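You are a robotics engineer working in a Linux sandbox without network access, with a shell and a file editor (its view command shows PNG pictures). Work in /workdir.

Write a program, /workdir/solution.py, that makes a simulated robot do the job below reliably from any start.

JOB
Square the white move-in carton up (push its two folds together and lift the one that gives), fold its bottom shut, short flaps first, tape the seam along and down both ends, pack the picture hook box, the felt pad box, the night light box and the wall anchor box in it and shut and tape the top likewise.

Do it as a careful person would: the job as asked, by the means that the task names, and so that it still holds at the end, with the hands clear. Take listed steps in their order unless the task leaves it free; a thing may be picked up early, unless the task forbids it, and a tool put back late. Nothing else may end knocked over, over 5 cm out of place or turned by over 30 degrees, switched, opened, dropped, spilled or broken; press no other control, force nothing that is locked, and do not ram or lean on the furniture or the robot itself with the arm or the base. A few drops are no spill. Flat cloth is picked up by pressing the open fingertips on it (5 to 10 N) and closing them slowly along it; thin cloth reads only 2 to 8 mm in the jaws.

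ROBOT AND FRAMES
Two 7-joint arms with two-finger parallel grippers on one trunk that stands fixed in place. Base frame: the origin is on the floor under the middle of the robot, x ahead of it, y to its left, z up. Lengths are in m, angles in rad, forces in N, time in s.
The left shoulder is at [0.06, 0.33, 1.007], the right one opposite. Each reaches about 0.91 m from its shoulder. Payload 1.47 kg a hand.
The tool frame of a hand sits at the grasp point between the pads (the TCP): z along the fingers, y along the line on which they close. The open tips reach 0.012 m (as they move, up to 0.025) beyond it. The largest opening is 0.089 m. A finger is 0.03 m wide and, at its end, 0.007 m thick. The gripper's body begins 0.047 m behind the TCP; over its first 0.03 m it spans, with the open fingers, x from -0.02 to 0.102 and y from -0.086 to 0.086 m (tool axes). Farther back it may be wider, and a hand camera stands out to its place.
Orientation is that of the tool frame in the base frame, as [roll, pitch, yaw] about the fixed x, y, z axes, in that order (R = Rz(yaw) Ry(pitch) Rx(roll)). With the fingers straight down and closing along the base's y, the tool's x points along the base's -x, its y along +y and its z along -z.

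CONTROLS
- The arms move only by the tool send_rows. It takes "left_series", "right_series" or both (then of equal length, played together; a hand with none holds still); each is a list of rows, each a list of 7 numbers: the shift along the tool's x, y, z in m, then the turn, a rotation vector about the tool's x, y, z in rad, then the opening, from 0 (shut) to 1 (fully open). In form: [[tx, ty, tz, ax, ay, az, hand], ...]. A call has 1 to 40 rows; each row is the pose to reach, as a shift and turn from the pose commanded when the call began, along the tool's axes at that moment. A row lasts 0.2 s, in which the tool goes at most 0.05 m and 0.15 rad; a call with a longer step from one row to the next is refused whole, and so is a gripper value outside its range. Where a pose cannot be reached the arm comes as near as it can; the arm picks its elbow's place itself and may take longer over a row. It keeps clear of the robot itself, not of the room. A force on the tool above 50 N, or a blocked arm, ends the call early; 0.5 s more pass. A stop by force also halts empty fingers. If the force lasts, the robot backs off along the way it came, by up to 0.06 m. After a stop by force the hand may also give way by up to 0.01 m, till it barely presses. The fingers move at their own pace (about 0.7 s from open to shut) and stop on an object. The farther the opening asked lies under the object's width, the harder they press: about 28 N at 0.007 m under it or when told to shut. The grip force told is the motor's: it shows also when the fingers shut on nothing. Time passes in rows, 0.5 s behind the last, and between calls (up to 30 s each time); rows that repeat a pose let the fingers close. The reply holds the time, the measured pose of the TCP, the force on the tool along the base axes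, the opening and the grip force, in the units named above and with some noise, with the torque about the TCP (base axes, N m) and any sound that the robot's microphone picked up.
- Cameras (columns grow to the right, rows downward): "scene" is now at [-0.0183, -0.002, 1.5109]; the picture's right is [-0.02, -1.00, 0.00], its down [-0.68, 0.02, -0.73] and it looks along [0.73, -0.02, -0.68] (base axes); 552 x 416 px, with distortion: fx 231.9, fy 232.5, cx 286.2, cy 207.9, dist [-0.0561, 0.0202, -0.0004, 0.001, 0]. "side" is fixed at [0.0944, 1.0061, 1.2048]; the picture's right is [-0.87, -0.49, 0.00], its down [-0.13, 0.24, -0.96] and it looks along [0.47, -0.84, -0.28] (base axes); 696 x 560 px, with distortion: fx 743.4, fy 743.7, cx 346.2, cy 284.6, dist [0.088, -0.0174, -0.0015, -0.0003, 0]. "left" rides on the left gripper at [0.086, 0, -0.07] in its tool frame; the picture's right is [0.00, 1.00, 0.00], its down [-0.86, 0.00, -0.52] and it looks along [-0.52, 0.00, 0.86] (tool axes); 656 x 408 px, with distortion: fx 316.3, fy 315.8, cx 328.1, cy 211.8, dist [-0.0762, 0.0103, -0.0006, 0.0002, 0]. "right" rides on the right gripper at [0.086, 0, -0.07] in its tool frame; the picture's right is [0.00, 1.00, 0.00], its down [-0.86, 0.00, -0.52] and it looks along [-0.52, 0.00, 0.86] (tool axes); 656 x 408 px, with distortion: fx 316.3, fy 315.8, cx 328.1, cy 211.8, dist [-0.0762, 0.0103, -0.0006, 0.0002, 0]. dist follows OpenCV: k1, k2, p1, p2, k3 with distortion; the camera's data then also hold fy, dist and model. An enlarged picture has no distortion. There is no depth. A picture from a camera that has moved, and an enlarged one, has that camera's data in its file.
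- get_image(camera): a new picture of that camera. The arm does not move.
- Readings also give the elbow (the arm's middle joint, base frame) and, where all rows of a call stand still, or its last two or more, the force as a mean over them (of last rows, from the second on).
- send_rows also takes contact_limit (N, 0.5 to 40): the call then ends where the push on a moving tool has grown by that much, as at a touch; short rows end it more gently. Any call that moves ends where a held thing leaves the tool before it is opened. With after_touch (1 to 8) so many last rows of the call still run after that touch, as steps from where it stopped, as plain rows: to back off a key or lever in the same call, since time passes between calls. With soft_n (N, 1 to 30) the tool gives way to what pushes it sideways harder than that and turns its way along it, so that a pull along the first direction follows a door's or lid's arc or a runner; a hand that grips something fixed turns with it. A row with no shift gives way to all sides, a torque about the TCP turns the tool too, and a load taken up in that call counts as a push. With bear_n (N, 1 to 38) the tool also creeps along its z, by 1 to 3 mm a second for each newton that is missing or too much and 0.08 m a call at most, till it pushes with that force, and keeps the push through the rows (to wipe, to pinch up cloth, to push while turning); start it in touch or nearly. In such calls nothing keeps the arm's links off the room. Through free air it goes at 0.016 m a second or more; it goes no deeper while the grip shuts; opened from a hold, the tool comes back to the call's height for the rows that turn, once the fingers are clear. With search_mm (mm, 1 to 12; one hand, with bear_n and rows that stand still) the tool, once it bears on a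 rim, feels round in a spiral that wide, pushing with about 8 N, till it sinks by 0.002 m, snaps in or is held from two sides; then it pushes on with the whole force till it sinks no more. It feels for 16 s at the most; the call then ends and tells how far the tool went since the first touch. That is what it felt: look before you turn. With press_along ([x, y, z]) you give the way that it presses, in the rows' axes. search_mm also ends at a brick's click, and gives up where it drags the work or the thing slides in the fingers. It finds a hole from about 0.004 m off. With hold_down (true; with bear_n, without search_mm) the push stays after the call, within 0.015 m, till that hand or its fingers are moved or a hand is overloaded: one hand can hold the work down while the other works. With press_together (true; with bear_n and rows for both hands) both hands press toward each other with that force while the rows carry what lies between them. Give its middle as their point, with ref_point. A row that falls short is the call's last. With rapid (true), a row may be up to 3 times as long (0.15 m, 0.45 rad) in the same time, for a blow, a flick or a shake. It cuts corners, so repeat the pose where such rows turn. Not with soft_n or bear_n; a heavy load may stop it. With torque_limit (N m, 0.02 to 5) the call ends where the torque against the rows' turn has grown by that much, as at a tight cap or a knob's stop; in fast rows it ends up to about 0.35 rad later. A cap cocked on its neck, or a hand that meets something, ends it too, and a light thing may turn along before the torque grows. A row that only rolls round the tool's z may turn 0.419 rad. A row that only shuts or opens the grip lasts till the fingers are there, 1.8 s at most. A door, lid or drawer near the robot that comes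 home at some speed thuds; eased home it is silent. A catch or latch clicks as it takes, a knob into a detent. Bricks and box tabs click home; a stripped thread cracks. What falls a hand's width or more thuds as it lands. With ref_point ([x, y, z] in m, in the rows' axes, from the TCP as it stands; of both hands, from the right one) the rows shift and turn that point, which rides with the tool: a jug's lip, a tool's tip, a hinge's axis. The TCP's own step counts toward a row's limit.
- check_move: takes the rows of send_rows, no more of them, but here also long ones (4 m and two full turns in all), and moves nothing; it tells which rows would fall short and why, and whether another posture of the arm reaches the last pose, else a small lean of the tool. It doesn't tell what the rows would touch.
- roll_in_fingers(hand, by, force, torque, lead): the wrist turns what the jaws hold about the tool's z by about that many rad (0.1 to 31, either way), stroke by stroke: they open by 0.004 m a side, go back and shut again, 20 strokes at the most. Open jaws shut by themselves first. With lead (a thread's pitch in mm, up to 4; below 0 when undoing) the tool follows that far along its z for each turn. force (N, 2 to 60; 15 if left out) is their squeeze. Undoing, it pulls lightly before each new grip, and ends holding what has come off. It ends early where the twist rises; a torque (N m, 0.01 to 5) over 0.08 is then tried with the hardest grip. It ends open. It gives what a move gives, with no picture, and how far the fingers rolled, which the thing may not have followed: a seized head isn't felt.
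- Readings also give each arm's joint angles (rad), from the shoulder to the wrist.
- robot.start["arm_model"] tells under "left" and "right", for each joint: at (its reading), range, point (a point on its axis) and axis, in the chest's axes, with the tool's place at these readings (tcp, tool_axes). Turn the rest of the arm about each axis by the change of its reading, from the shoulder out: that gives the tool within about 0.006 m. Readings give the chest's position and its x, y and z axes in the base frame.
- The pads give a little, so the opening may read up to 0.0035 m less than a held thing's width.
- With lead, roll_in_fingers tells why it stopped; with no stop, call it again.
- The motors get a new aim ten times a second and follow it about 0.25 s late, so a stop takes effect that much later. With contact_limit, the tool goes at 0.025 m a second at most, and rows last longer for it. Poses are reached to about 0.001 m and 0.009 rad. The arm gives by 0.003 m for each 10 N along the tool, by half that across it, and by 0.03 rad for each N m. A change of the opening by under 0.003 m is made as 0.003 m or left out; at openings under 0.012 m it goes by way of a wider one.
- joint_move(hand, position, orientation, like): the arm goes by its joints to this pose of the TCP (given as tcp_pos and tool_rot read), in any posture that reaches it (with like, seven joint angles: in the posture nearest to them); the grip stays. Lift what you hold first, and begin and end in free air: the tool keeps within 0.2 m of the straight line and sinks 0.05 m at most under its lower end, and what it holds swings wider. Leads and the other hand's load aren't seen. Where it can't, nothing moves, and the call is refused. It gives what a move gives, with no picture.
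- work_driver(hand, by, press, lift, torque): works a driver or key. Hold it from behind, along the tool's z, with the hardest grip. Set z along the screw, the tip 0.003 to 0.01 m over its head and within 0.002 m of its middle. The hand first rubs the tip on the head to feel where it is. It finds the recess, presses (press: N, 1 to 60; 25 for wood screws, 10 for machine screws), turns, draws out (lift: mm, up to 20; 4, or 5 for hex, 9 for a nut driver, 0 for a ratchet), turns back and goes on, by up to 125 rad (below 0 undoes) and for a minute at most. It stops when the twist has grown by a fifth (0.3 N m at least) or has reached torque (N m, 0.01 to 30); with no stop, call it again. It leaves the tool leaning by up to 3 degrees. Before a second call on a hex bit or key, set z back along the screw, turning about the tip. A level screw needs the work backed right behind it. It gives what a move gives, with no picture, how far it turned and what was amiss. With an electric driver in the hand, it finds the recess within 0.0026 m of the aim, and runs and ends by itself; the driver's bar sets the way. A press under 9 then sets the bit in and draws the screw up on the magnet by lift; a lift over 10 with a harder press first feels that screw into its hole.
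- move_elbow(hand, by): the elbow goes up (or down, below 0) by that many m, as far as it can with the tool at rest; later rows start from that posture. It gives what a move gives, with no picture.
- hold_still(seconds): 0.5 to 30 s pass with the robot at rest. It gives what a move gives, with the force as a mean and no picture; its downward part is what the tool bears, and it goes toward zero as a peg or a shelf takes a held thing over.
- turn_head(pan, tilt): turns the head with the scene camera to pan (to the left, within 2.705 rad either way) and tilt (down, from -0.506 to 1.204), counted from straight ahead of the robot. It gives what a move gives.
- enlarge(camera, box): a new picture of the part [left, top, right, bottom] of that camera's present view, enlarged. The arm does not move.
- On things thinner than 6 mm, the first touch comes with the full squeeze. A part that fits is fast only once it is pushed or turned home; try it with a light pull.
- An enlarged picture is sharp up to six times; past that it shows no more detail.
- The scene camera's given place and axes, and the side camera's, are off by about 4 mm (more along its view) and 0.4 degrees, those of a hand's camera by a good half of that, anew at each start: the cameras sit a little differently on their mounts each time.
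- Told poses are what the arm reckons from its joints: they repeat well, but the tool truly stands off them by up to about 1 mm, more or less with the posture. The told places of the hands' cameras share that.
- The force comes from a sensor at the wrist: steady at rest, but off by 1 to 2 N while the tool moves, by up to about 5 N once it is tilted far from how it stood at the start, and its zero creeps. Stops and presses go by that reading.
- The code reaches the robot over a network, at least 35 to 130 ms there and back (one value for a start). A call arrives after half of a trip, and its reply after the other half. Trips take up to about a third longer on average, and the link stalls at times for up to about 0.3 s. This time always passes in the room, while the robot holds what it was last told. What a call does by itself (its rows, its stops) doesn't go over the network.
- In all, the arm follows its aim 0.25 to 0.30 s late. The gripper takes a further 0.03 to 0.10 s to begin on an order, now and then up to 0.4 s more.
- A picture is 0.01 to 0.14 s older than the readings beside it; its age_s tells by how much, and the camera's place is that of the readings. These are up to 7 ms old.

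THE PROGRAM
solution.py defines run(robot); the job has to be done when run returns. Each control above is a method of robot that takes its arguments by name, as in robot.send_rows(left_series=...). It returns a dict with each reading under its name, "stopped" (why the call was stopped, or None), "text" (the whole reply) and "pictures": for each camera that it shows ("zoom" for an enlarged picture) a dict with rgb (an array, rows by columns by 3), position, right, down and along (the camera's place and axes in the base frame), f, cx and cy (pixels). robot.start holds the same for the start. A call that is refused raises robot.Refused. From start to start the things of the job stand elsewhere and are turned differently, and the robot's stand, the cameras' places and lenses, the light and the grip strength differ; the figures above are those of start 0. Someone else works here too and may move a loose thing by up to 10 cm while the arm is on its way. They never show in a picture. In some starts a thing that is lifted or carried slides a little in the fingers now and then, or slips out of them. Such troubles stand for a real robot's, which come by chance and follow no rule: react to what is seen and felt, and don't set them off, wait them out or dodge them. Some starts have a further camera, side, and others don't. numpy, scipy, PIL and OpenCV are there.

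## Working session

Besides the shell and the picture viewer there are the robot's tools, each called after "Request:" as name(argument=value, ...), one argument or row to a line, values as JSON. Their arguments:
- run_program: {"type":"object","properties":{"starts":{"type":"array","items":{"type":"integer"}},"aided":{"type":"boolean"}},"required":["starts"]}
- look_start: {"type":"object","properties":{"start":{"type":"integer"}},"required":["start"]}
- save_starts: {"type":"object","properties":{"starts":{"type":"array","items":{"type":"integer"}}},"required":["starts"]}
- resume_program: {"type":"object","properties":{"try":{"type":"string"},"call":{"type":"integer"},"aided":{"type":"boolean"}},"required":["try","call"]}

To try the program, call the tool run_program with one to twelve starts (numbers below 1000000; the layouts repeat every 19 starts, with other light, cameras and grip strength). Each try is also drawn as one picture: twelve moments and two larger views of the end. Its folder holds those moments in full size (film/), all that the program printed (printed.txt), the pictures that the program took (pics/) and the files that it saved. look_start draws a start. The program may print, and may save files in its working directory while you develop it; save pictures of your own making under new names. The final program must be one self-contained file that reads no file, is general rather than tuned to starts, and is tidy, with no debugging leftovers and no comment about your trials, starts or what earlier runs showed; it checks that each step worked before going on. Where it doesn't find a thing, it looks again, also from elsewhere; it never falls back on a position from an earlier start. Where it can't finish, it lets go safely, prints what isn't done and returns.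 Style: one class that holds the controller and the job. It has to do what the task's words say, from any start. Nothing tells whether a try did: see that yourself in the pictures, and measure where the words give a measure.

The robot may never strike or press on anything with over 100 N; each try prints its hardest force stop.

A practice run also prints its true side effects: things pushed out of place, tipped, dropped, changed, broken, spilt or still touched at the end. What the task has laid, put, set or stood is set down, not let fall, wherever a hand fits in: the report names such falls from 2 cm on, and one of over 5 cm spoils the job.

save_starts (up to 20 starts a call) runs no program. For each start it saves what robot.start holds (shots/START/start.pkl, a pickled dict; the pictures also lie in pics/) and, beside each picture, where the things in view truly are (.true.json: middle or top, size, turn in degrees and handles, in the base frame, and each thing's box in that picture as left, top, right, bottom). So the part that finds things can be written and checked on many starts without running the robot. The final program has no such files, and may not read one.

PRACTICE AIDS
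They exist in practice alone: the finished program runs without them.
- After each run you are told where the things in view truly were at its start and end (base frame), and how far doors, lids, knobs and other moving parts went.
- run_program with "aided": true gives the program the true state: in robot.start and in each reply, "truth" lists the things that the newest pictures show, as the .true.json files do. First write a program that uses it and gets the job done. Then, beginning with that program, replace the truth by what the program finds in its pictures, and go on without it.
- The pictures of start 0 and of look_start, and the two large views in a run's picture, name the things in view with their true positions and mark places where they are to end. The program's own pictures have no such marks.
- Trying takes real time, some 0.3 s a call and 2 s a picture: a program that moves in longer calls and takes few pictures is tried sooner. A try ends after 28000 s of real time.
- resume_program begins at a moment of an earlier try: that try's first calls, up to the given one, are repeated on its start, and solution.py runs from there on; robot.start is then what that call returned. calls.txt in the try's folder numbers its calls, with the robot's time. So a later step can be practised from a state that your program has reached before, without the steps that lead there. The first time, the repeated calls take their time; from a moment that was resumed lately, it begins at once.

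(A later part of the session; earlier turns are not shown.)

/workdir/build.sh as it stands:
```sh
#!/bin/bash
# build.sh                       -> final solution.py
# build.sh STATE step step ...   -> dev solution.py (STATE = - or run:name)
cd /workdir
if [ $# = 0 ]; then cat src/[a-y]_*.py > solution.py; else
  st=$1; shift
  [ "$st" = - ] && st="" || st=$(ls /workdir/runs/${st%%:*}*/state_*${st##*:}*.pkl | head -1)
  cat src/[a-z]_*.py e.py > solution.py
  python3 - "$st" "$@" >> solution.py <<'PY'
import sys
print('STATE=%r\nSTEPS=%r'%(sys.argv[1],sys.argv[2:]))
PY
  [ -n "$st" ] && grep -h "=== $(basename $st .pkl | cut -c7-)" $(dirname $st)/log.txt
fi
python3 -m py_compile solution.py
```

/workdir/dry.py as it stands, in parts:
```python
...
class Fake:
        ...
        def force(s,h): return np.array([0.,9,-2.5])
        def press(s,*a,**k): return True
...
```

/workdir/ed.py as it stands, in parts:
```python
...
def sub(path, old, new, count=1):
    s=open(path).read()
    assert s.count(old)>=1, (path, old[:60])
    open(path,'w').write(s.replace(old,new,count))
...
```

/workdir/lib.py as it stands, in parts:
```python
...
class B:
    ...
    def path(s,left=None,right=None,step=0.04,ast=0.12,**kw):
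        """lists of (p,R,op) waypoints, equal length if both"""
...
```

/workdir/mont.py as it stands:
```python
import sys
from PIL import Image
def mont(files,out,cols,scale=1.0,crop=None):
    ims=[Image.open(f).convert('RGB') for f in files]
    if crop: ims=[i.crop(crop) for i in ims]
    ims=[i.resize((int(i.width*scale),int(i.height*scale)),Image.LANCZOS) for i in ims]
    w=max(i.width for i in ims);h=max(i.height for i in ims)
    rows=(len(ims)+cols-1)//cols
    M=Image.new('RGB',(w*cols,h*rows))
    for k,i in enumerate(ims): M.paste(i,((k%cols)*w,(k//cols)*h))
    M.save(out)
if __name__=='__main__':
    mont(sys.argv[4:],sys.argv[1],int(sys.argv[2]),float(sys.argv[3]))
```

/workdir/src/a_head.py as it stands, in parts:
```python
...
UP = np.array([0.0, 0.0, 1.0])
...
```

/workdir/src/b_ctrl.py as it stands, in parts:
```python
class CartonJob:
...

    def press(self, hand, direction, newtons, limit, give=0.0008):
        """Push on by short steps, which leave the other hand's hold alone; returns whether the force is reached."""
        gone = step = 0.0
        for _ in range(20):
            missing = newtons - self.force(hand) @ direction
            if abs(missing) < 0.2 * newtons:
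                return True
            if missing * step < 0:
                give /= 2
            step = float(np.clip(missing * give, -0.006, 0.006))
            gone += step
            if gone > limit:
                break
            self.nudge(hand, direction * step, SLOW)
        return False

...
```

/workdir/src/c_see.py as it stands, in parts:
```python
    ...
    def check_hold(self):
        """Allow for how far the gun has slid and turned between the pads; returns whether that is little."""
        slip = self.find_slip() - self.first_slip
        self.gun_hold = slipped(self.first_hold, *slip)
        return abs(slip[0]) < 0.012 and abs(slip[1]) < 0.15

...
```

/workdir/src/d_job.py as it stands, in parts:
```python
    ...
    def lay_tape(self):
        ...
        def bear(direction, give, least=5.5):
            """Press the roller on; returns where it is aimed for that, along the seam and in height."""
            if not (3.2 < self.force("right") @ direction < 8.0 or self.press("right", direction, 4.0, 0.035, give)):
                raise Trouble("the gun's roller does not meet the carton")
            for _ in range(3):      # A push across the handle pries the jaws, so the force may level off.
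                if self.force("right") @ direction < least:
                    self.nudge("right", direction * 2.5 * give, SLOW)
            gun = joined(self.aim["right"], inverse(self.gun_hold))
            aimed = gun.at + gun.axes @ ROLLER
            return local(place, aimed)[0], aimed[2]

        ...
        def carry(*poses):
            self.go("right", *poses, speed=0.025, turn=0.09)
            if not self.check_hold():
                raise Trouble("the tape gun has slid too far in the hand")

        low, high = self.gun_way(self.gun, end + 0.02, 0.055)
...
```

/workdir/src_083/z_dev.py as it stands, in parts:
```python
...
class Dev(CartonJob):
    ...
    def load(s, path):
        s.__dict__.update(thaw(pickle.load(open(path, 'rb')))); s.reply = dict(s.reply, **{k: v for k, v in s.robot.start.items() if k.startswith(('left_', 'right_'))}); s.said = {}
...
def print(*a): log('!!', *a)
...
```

```bash
cd /workdir && ls runs/087_start87/pics | tail -22 | tr '\n' ' '; echo; ls runs/087_start78/pics | tail -22 | tr '\n' ' '; echo; awk 'NR>=440 && NR<=545 {printf "%s:%s:%s ", $1,$2,substr($4,1,4)}' runs/087_start87/calls.txt; echo; echo;  awk 'NR>=420 && NR<=530 {printf "%s:%s:%s ", $1,$2,substr($4,1,4)}' runs/087_start78/calls.txt
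```

```text
530_zoom.json 530_zoom.png 531_zoom.json 531_zoom.png 534_zoom.json 534_zoom.png 560_right.json 560_right.png 564_right.json 564_right.png 565_zoom.json 565_zoom.png 568_right.json 568_right.png 570_right.json 570_right.png 598_right.json 598_right.png 628_zoom.json 628_zoom.png 629_zoom.json 629_zoom.png 
466_right.json 466_right.png 511_zoom.json 511_zoom.png 513_zoom.json 513_zoom.png 540_right.json 540_right.png 545_right.json 545_right.png 546_zoom.json 546_zoom.png 549_right.json 549_right.png 551_right.json 551_right.png 580_right.json 580_right.png 610_zoom.json 610_zoom.png 611_zoom.json 611_zoom.png 
440:913.2:send 441:916.0:send 442:918.3:send 443:919.4:send 444:920.5:send 445:921.6:send 446:921.8:get_ 447:930.6:send 448:934.1:send 449:935.1:send 450:936.0:send 451:937.0:send 452:937.8:send 453:938.8:send 454:940.8:send 455:942.8:send 456:943.7:send 457:944.6:send 458:945.5:send 459:946.4:send 460:947.5:send 461:948.6:send 462:949.7:send 463:950.8:send 464:953.1:send 465:954.4:send 466:955.5:send 467:958.0:send 468:959.9:send 469:965.1:send 470:966.8:send 471:973.7:send 472:975.3:send 473:980.8:send 474:982.1:send 475:983.4:send 476:986.5:send 477:986.7:enla 478:986.9:enla 479:987.0:enla 480:993.2:send 481:994.5:send 482:994.7:enla 483:996.8:send 484:998.9:send 485:1000.4:send 486:1001.9:send 487:1004.8:send 488:1005.9:send 489:1006.9:send 490:1008.8:send 491:1010.1:send 492:1011.4:send 493:1015.5:send 494:1017.0:send 495:1018.5:send 496:1020.8:send 497:1023.1:send 498:1028.6:send 499:1031.1:send 500:1032.2:send 501:1033.3:send 502:1034.2:send 503:1036.1:send 504:1037.0:send 505:1042.3:send 506:1044.4:send 507:1044.5:get_ 508:1046.1:send 509:1050.4:send 510:1051.8:send 511:1052.0:get_ 512:1052.3:enla 513:1059.2:send 514:1062.1:send 515:1062.3:get_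 516:1064.0:send 517:1064.2:get_ 518:1065.1:send 519:1066.3:send 520:1067.4:send 521:1068.5:send 522:1069.4:send 523:1070.3:send 524:1071.2:send 525:1072.1:send 526:1073.8:send 527:1075.5:send 528:1077.6:send 529:1078.5:send 530:1079.4:send 531:1080.3:send 532:1081.2:send 533:1082.1:send 534:1083.1:send 535:1083.9:send 536:1085.4:send 537:1087.9:send 538:1089.2:send 539:1092.1:send 540:1093.6:send 541:1094.7:send 542:1095.8:send 543:1096.9:send 544:1097.1:get_ 545:1105.8:send 

420:864.0:send 421:865.0:send 422:866.0:send 423:867.1:send 424:867.9:send 425:868.8:send 426:870.4:send 427:872.0:send 428:874.3:send 429:875.1:send 430:876.0:send 431:876.8:send 432:877.6:send 433:878.5:send 434:879.3:send 435:880.2:send 436:881.0:send 437:881.9:send 438:882.7:send 439:883.5:send 440:884.4:send 441:885.2:send 442:886.1:send 443:886.9:send 444:887.8:send 445:888.6:send 446:889.4:send 447:890.3:send 448:891.1:send 449:892.7:send 450:899.0:send 451:905.2:send 452:906.5:send 453:908.5:send 454:909.5:send 455:911.3:send 456:913.4:send 457:915.1:send 458:918.7:send 459:924.0:send 460:925.8:send 461:927.7:join 462:927.8:enla 463:933.3:send 464:933.4:enla 465:934.7:send 466:936.9:send 467:939.1:send 468:940.6:send 469:942.6:send 470:943.6:send 471:944.7:send 472:945.5:send 473:948.1:send 474:950.1:send 475:951.4:send 476:955.5:send 477:957.7:send 478:959.1:send 479:961.3:send 480:963.6:send 481:968.2:send 482:969.1:send 483:971.5:send 484:972.5:send 485:973.6:send 486:975.6:send 487:976.6:send 488:981.9:send 489:984.0:send 490:984.2:get_ 491:985.6:send 492:989.9:send 493:991.1:send 494:991.2:get_ 495:991.4:enla 496:998.5:send 497:1002.5:send 498:1002.6:get_ 499:1004.4:send 500:1004.5:get_ 501:1005.5:send 502:1007.3:send 503:1008.4:send 504:1009.4:send 505:1010.3:send 506:1011.1:send 507:1011.9:send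 508:1012.8:send 509:1014.4:send 510:1016.1:send 511:1018.3:send 512:1019.1:send 513:1020.0:send 514:1020.8:send 515:1021.7:send 516:1022.5:send 517:1023.4:send 518:1024.2:send 519:1025.0:send 520:1025.9:send 521:1027.1:send 522:1029.6:send 523:1031.0:send 524:1033.1:send 525:1034.6:send 526:1035.6:send 527:1036.7:send 528:1037.7:send 529:1037.8:get_ 530:1046.5:send 
```

```bash
cd /workdir && ls runs/087_start87/pics | grep png | tail -22 | tr '\n' ' '; echo; ls runs/087_start78/pics | grep png| tail -20 | tr '\n' ' '; a=runs/087_start87/pics; b=runs/087_start78/pics; python3 mont.py v/a.png 4 0.7 $(ls $a/*.png | tail -18 | head -12) $(ls $b/*.png | tail -17 | head -8)
```

```text
401_zoom.png 415_zoom.png 458_right.png 462_right.png 463_zoom.png 465_zoom.png 467_zoom.png 470_right.png 472_right.png 497_right.png 529_zoom.png 530_zoom.png 531_zoom.png 534_zoom.png 560_right.png 564_right.png 565_zoom.png 568_right.png 570_right.png 598_right.png 628_zoom.png 629_zoom.png 
382_zoom.png 391_left.png 396_zoom.png 399_zoom.png 415_zoom.png 455_right.png 460_right.png 461_zoom.png 464_right.png 466_right.png 511_zoom.png 513_zoom.png 540_right.png 545_right.png 546_zoom.png 549_right.png 551_right.png 580_right.png 610_zoom.png 611_zoom.png 
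```

View /workdir/v/a.png

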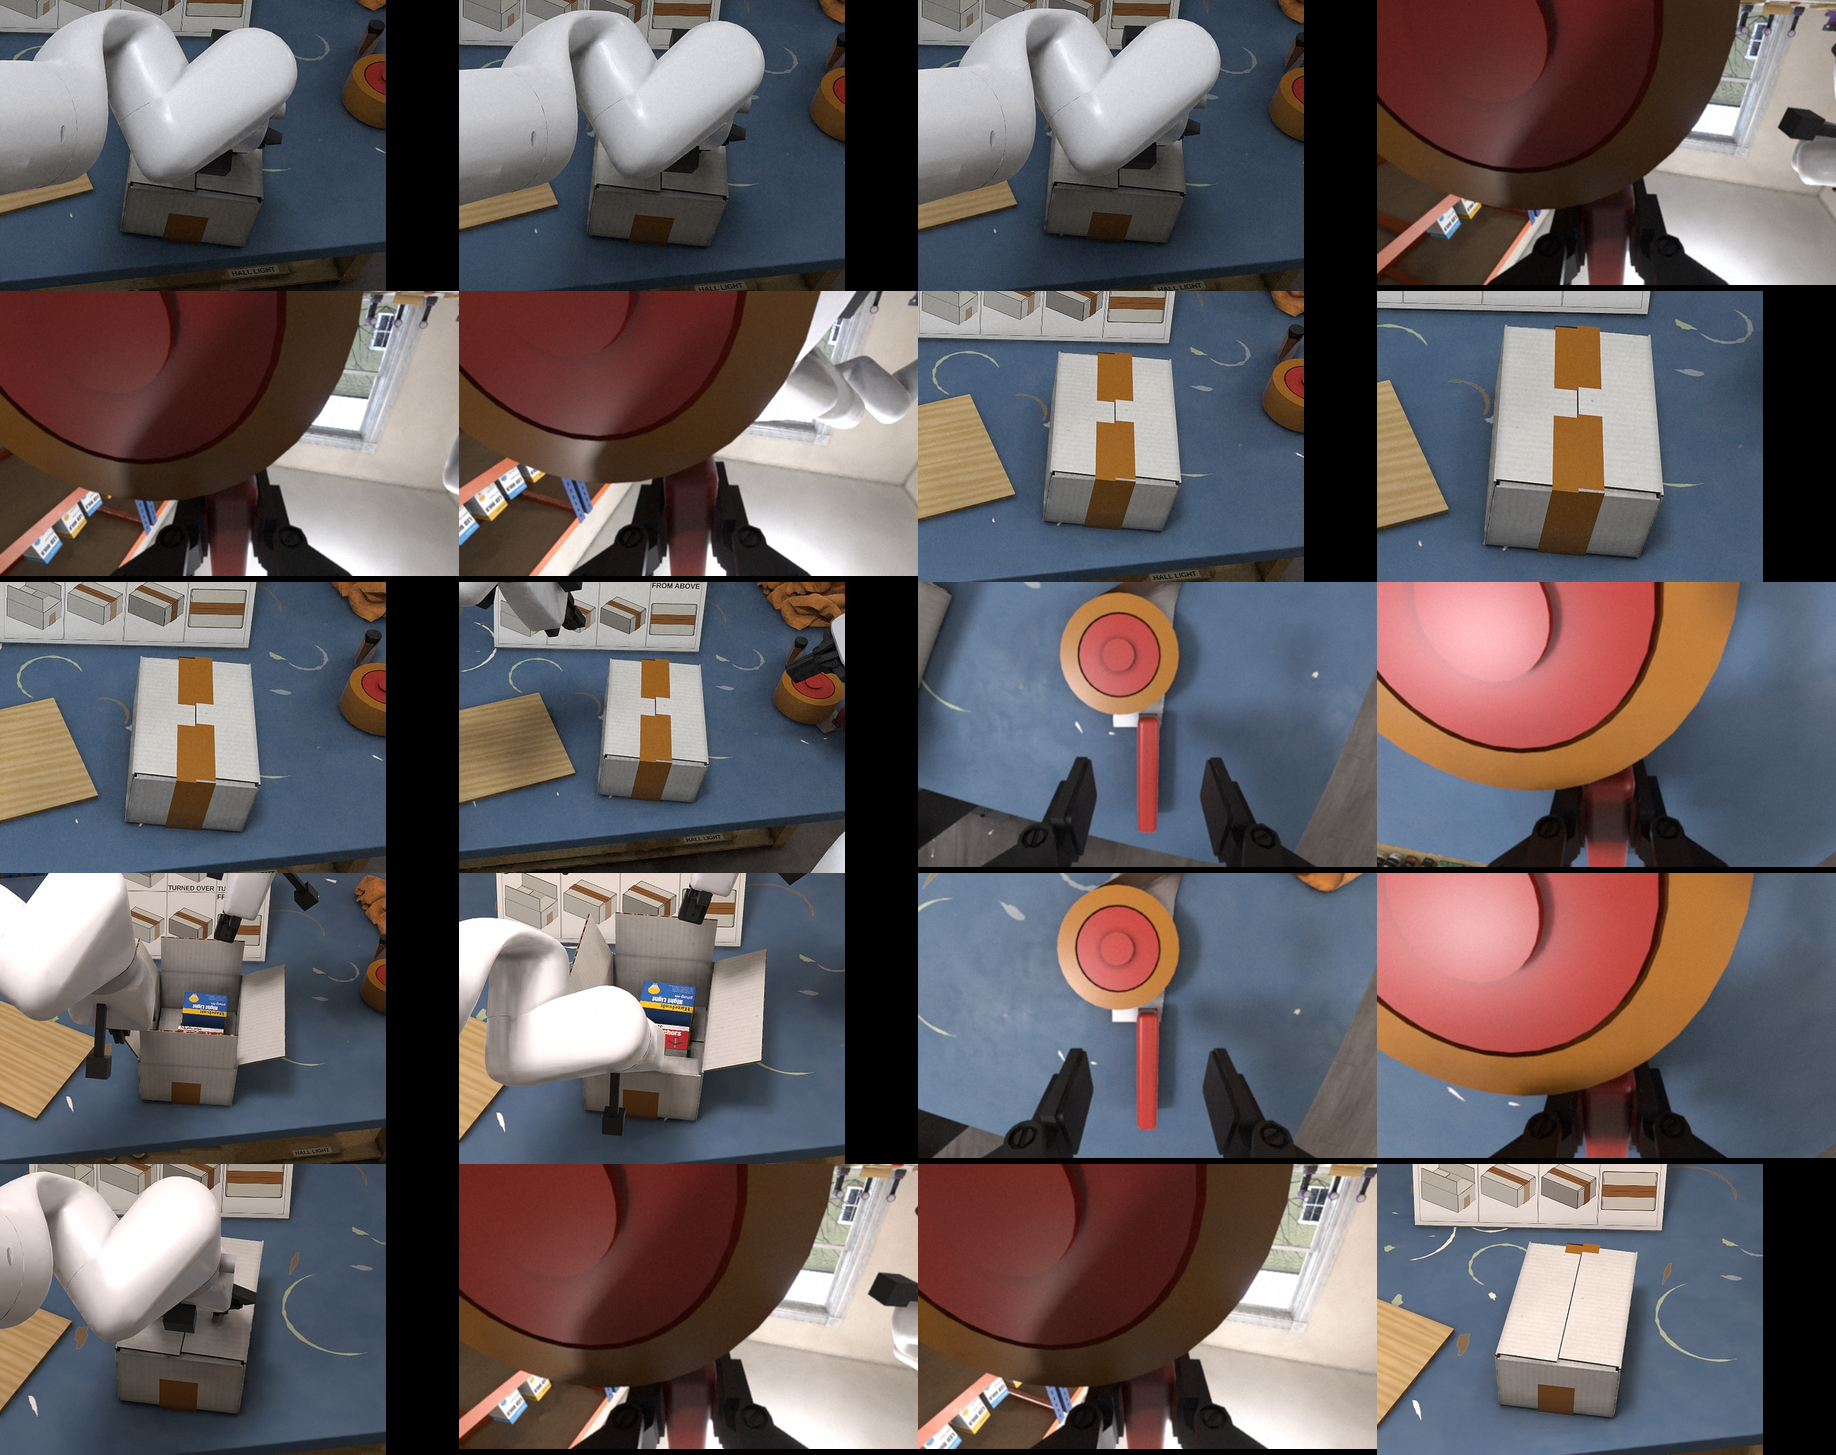

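```bash
cd /workdir && cp -r src src_087 && python3 - <<'E'
import json,glob
for n in range(19):
    T={}
    for f in glob.glob('/workdir/shots/%d/pics/*.true.json'%n):
        d=json.load(open(f)); d=d if isinstance(d,list) else d.get('things',d)
        for t in d: T[t['name']]=t
    o=[]
    for k,t in T.items():
        if 'carton' in k and 'leaflet' not in k or k.endswith(' box'): continue
        c=t.get('centre') or t.get('top')
        if c: o.append('%s(%.2f,%.2f,%.2f|%s|%d)'%(k[-10:],*c,','.join('%.2f'%x for x in t.get('size',[])),t.get('yaw',0)))
    print(n,' '.join(o))
E
./build.sh - 0: && python3 -W ignore dry.py 2>&1 | cut -c1-260; cp v/final_086.py solution.py; sed -n 1,60p kin.py
```

```text
0 ares board(0.76,0.22,0.74|0.23,0.20,0.01|-172)
1 
2 ares board(0.66,0.17,0.74|0.23,0.20,0.01|56)
3 
4 
5 
6 ares board(0.58,0.28,0.74|0.23,0.20,0.01|-17)
7 ares board(0.63,0.15,0.74|0.23,0.20,0.01|173)
8 ares board(0.65,0.23,0.74|0.23,0.20,0.01|39)
9 ares board(0.64,0.06,0.74|0.23,0.20,0.01|-175) d tape gun(0.59,-0.56,0.77|0.31,0.12,0.06|7)
10 ares board(0.59,0.20,0.74|0.23,0.20,0.01|78)
11 ares board(0.60,-0.02,0.74|0.23,0.20,0.01|-79)
12 d tape gun(0.62,-0.62,0.77|0.31,0.12,0.06|0)
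13 ares board(0.64,0.06,0.74|0.23,0.20,0.01|179)
14 ares board(0.61,0.10,0.74|0.23,0.20,0.01|-134)
15 ares board(0.64,0.10,0.74|0.23,0.20,0.01|79)
16 
17 ares board(0.55,0.23,0.74|0.23,0.20,0.01|106)
18 
0 351 sw=(0.63,-0.15,-14.0) tu=(0.63,-0.15,-14.0)
1 346 sw=(0.59,-0.12,-22.0) tu=(0.59,-0.12,-22.0)
2 346 sw=(0.63,-0.15,-14.0) tu=(0.63,-0.15,-14.0)
3 366 sw=(0.62,-0.18,-14.0) tu=(0.6,-0.18,-10.0) aside walll=(0.58,0.28,-20.0)
4 348 sw=(0.61,-0.13,-22.0) tu=(0.61,-0.15,-14.0)
5 368 sw=(0.64,-0.14,-14.0) tu=(0.64,-0.13,-14.0) aside nighl=(0.62,0.26,-20.0) aside walll=(0.62,0.26,-20.0)
6 342 stand_up.l=(-0.0,0.92) sw=(0.63,-0.15,-14.0) tu=(0.63,-0.15,-14.0)
7 349 sw=(0.63,-0.15,-14.0) tu=(0.62,-0.15,-14.0)
8 357 sw=(0.63,-0.15,-14.0) tu=(0.63,-0.15,-14.0)
9 354 sw=(0.61,-0.21,-14.0) tu=(0.58,-0.22,-10.0)
10 352 sw=(0.62,-0.15,-14.0) tu=(0.62,-0.15,-14.0)
11 358 sw=(0.58,-0.27,-14.0) tu=(0.54,-0.28,-14.0)
12 350 sw=(0.63,-0.15,-14.0) tu=(0.63,-0.15,-14.0)
13 357 sw=(0.61,-0.21,-14.0) tu=(0.59,-0.21,-10.0)
14 358 sw=(0.62,-0.2,-14.0) tu=(0.59,-0.2,-10.0)
15 352 sw=(0.64,-0.16,-14.0) tu=(0.62,-0.16,-22.0)
16 340 sw=(0.64,-0.14,-14.0) tu=(0.64,-0.13,-14.0)
17 350 sw=(0.63,-0.15,-14.0) tu=(0.62,-0.15,-14.0)
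18 352 sw=(0.64,-0.17,-14.0) tu=(0.63,-0.16,-14.0)
import numpy as np, pickle
from scipy.spatial.transform import Rotation as Rot
st=pickle.load(open('/workdir/shots/0/start.pkl','rb'))
def rotm(a,t):
    K=np.array([[0,-a[2],a[1]],[a[2],0,-a[0]],[-a[1],a[0],0]]); return np.eye(3)+np.sin(t)*K+(1-np.cos(t))*K@K
class Arm:
    def __init__(s,h):
        m=st['arm_model'][h]; c=np.array(st['chest position'])
        s.q0=np.array(m['at']);s.rng=np.array(m['range']);s.pt=np.array(m['point'])+c;s.ax=np.array(m['axis']);s.ax/=np.linalg.norm(s.ax,axis=1)[:,None]
        s.tcp=np.array(m['tcp'])+c;s.R=np.array(m['tool_axes']).T
    def fk(s,q):
        R=np.eye(3);t=np.zeros(3);P=[];Z=[]
        for i in range(7):
            P.append(R@s.pt[i]+t);Z.append(R@s.ax[i])
            Ri=rotm(s.ax[i],q[i]-s.q0[i]); t=t+R@(s.pt[i]-Ri@s.pt[i]);R=R@Ri
        return R@s.tcp+t,R@s.R,np.array(P),np.array(Z)
    def ik(s,p,R,q=None,it=80):
        q=s.q0.copy() if q is None else np.array(q,float)
        for _ in range(it):
            x,M,P,Z=s.fk(q); e=np.r_[p-x,0.3*Rot.from_matrix(R@M.T).as_rotvec()]
            if np.linalg.norm(e)<2e-4: break
            J=np.vstack([np.cross(Z,x-P).T,0.3*Z.T])
            dq=J.T@np.linalg.solve(J@J.T+1e-4*np.eye(6),e); dq*=min(1,0.3/max(1e-9,abs(dq).max()))
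            q=np.clip(q+dq,s.rng[:,0]+0.02,s.rng[:,1]-0.02)
        return q,np.linalg.norm(e)
ARM={h:Arm(h) for h in('left','right')}
if __name__=='__main__':
    np.set_printoptions(precision=3,suppress=True)
    for h in ARM:
        print(h,ARM[h].fk(np.zeros(7)))
    print(ARM['left'].fk([0.532, -0.351, -0.497, 2.108, -0.168, 1.347, -3.044])[0])
```

```bash
cd /workdir && python3 - <<'E'
from PIL import Image
import glob
fs=[glob.glob('/workdir/shots/%d/pics/*scene.png'%n)[0] for n in range(19)]
import sys; sys.path.insert(0,'/workdir')
from mont import mont
mont(fs,'v/a.png',4,0.9,crop=(60,100,552,416))
E
ls runs/087_start85/film runs/086_start69/film
```

```text
runs/086_start69/film:
00_0s.png
01_37s.png
02_83s.png
03_140s.png
04_242s.png
05_385s.png
06_530s.png
07_671s.png
08_801s.png
09_964s.png
10_1099s.png
11_1205s.png

runs/087_start85/film:
00_0s.png
01_37s.png
02_89s.png
03_151s.png
04_244s.png
05_384s.png
06_571s.png
07_705s.png
08_841s.png
09_970s.png
10_1142s.png
11_1249s.png
```

View /workdir/v/a.png

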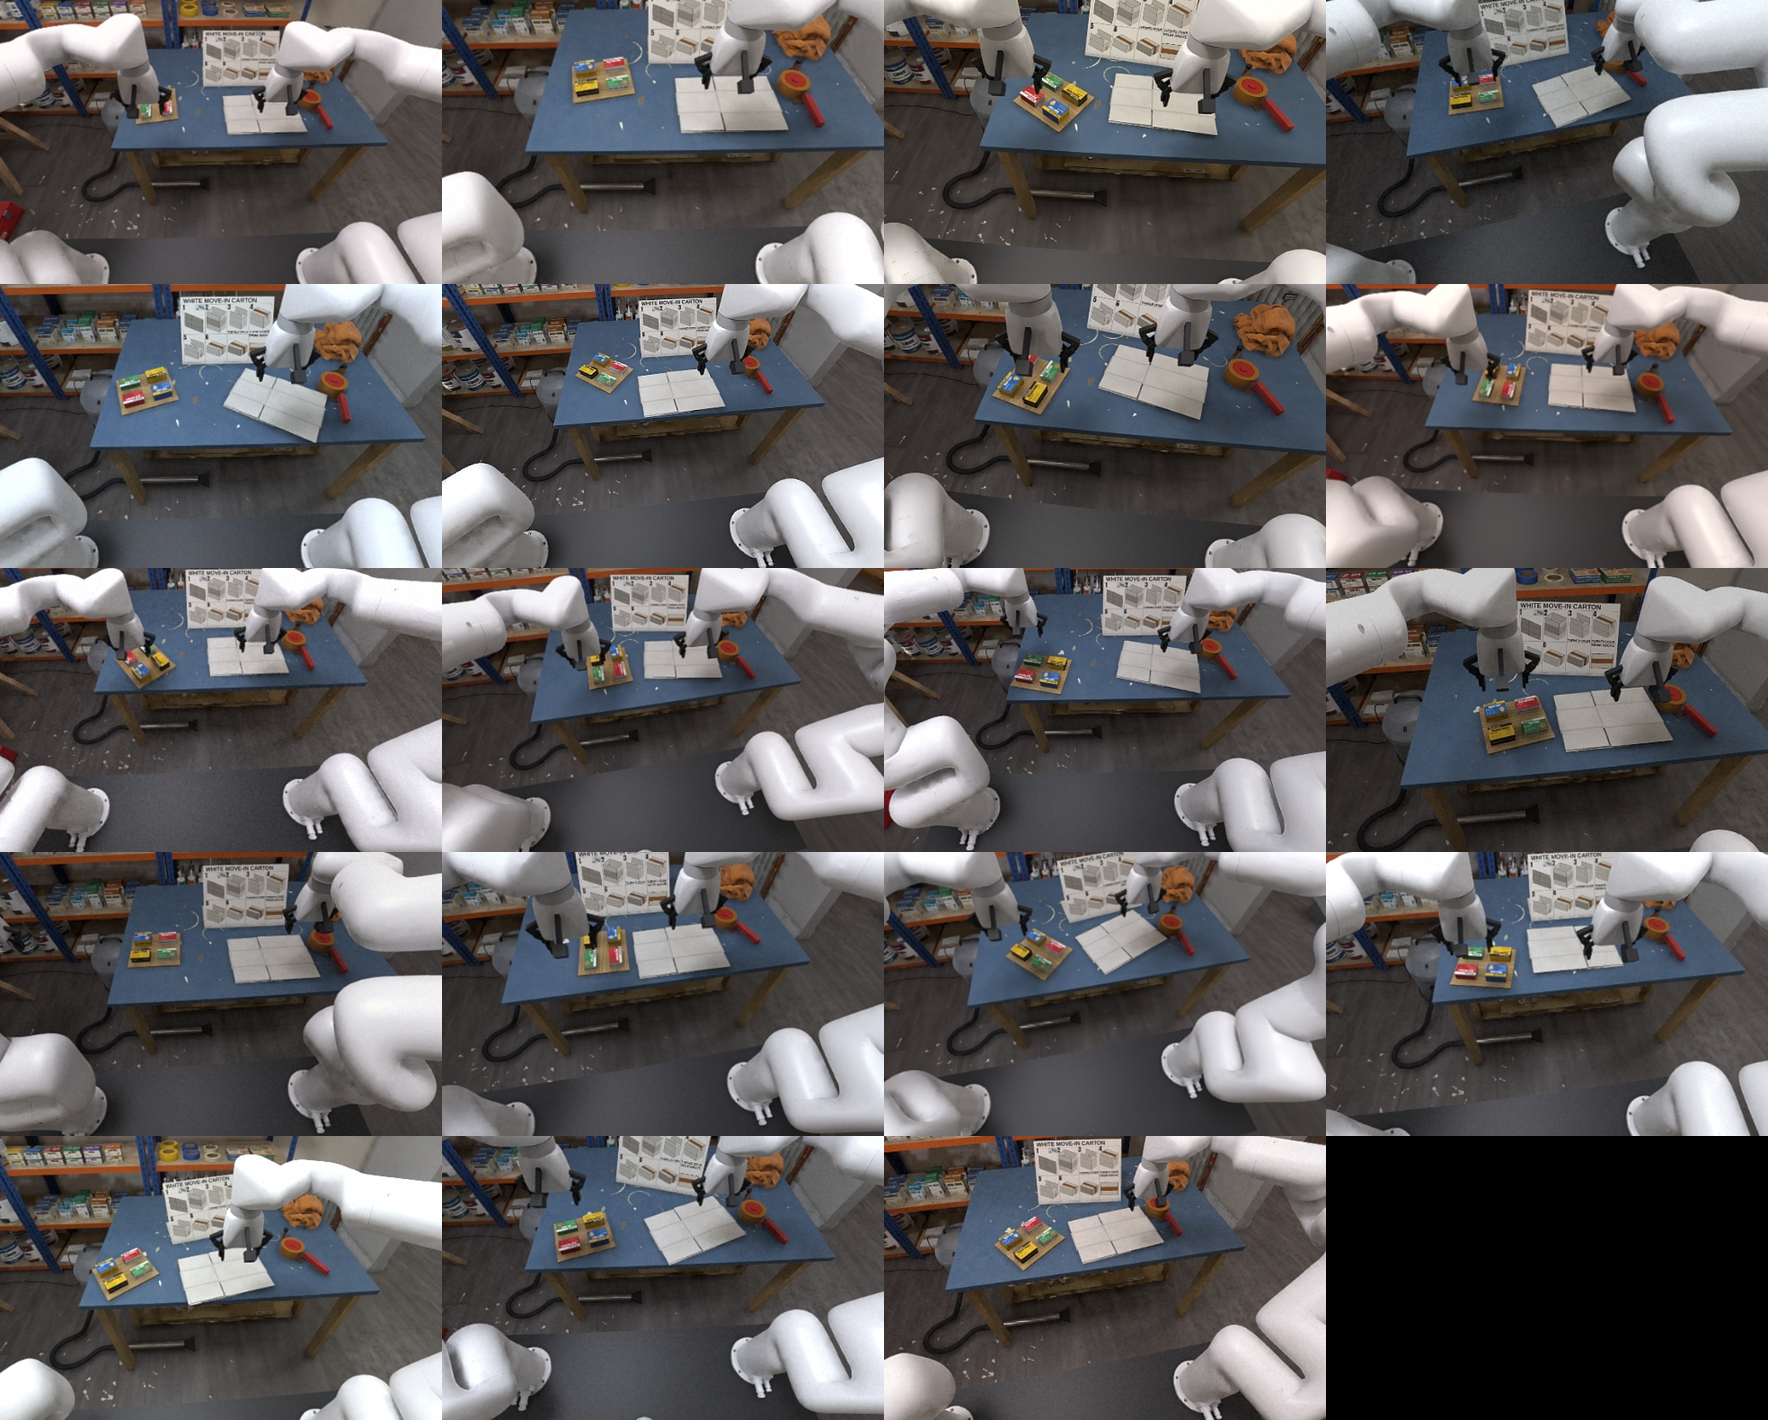

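```bash
cd /workdir && cat ed.py && python3 - <<'E'
from ed import *
sub(B,'''    def press(self, hand, direction, newtons, limit, give=0.0008):
        """Push on by short steps, which leave the other hand's hold alone; returns whether the force is reached."""''','''    def press(self, hand, direction, newtons, limit, give=0.0008, excess=0.2):
        """Push on by short steps, which leave the other hand's hold alone; returns whether the force is reached."""''')
sub(B,'''            if abs(missing) < 0.2 * newtons:''','''            if -excess < missing / newtons < 0.2:''')
sub(D,'''            if not (3.2 < self.force("right") @ direction < 8.0 or self.press("right", direction, 4.0, 0.035, give)):''','''            if not self.press("right", direction, 4.0, 0.035, give, excess=1.0):''')
sub(D,'''        self.check_hold()
        near = -end - 0.006''','''        self.check_hold()
        _, height = bear(-UP, 0.0005)
        near = -end - 0.006''')
E
grep -n "bear(" src/d_job.py; G='table_edge|spot' W=200 ./a.sh 083 | head -30
```

```text
import re
def sub(path, old, new, count=1):
    s=open(path).read()
    assert s.count(old)>=1, (path, old[:60])
    open(path,'w').write(s.replace(old,new,count))
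def cut(path, start, end, new):
    s=open(path).read(); i=s.index(start); k=s.index(end,i+1) if end else len(s)
    open(path,'w').write(s[:i]+new+s[k:])
A,B,C,D,E,Z=('/workdir/src/%s.py'%n for n in ('a_head','b_ctrl','c_see','d_job','e_run','z_dev'))
675:        def bear(direction, give, least=5.5):
704:            far, _ = bear(-way, 0.0012, least)
710:            _, height = bear(-UP, 0.0005)
719:        _, height = bear(-UP, 0.0005)
724:        _, height = bear(-UP, 0.001)
729:            near, _ = bear(way, 0.0008, least)
## 083_start50
  spot (0.5906,-0.3583,-89.4) -> (0.5606,-0.3483,-89.4) room 0.024 foot 0.107 reach [0.096 0.157 0.214 0.228 0.107 0.166]
  spot (0.5675,-0.3508,-89.6) -> (0.5675,-0.3508,-89.6) room 0.018 foot 0.114 reach [0.088 0.151 0.207 0.221 0.099 0.172]
  spot (0.6300,-0.1500,-14.0) -> (0.5900,-0.1200,-22.0) room 0.023 foot 0.077 reach [0.065 0.167 0.129 0.115 0.024 0.135 0.054 0.149 0.135 0.194 0.131 0.088 0.097]
  spot (0.5900,-0.1200,-22.0) -> (0.5900,-0.1200,-22.0) room 0.023 foot 0.077 reach [0.065 0.167 0.129 0.115 0.024]
  spot (0.5900,-0.1200,-80.0) -> (0.5900,-0.1200,-85.0) room 0.042 foot 0.104 reach [0.16  0.028 0.151]
  spot (0.6300,-0.1500,-14.0) -> (0.5900,-0.1200,-22.0) room 0.023 foot 0.077 reach [0.065 0.167 0.129 0.115 0.024 0.135 0.054 0.149 0.135 0.194 0.131 0.088 0.097]
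  spot (0.5900,-0.1200,-22.0) -> (0.5900,-0.1200,-22.0) room 0.023 foot 0.077 reach [0.065 0.167 0.129 0.115 0.024]
  spot (0.6300,-0.1500,-14.0) -> (0.5900,-0.1200,-22.0) room 0.023 foot 0.077 reach [0.078 0.18  0.129 0.117 0.026 0.147 0.061 0.155 0.093 0.08  0.063 0.091]
  spot (0.5900,-0.1200,-22.0) -> (0.5900,-0.1200,-22.0) room 0.023 foot 0.077 reach [0.078 0.18  0.129 0.117 0.026]
## 083_start51
  spot (0.5994,-0.2538,-90.5) -> (0.5494,-0.2738,-90.5) room 0.017 foot 0.049 reach [0.146 0.207 0.234 0.241 0.152 0.129]
  spot (0.5575,-0.2701,-90.7) -> (0.5375,-0.2801,-90.7) room 0.024 foot 0.036 reach [0.152 0.216 0.245 0.253 0.158 0.119]
  spot (0.5412,-0.2769,-91.0) -> (0.5412,-0.2769,-91.0) room 0.021 foot 0.039 reach [0.149 0.215 0.242 0.249 0.154 0.121]
  spot (0.6300,-0.1500,-14.0) -> (0.6200,-0.1900,-14.0) room 0.025 foot 0.064 reach [0.04  0.085 0.026 0.037 0.022 0.086 0.028 0.077 0.12  0.117 0.061 0.067 0.073]
  spot (0.6200,-0.1900,-14.0) -> (0.6200,-0.1900,-14.0) room 0.037 foot 0.064 reach [0.04  0.085 0.026 0.037 0.022]
  spot (0.6200,-0.1900,-80.0) -> (0.6200,-0.1900,-95.0) room 0.024 foot 0.086 reach [0.067 0.032 0.144]
  spot (0.6300,-0.1500,-14.0) -> (0.6200,-0.1900,-14.0) room 0.025 foot 0.064 reach [0.04  0.085 0.026 0.037 0.022 0.086 0.028 0.077 0.12  0.117 0.061 0.067 0.073]
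  spot (0.6200,-0.1900,-14.0) -> (0.6200,-0.1900,-14.0) room 0.037 foot 0.064 reach [0.04  0.085 0.026 0.037 0.022]
  spot (0.6300,-0.1500,-14.0) -> (0.6000,-0.1900,-10.0) room 0.020 foot 0.047 reach [0.082 0.102 0.021 0.041 0.023 0.117 0.066 0.087 0.048 0.037 0.025 0.048]
  spot (0.6000,-0.1900,-10.0) -> (0.6000,-0.1900,-10.0) room 0.056 foot 0.047 reach [0.082 0.102 0.021 0.041 0.023]
## 083_start52
  spot (0.6216,-0.2972,-67.0) -> (0.5216,-0.2672,-67.0) room -0.004 foot -0.003 reach [0.234 0.137 0.231 0.255 0.255 0.184]
  spot (0.5472,-0.2772,-72.6) -> (0.5172,-0.2872,-72.6) room -0.000 foot 0.010 reach [0.214 0.155 0.242 0.256 0.241 0.165]
  spot (0.5210,-0.2853,-73.4) -> (0.5110,-0.2853,-73.4) room 0.003 foot 0.006 reach [0.218 0.165 0.249 0.25  0.245 0.156]
  spot (0.6300,-0.1500,-14.0) -> (0.5700,-0.2000,-6.0) room 0.024 foot 0.072 reach [0.104 0.09  0.022 0.049 0.023 0.127 0.095 0.092 0.19  0.121 0.079 0.108 0.114]
  spot (0.5700,-0.2000,-6.0) -> (0.5700,-0.2000,-6.0) room 0.026 foot 0.072 reach [0.104 0.09  0.022 0.049 0.023]
  spot (0.5700,-0.2000,-80.0) -> (0.5600,-0.2000,-80.0) room 0.025 foot 0.069 reach [0.169 0.028 0.198]
  spot (0.6300,-0.1500,-14.0) -> (0.5700,-0.2000,-6.0) room 0.024 foot 0.072 reach [0.104 0.09  0.022 0.049 0.023 0.127 0.095 0.092 0.19  0.121 0.079 0.108 0.114]
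  spot (0.5700,-0.2000,-6.0) -> (0.5700,-0.2000,-6.0) room 0.026 foot 0.072 reach [0.104 0.09  0.022 0.049 0.023]
```

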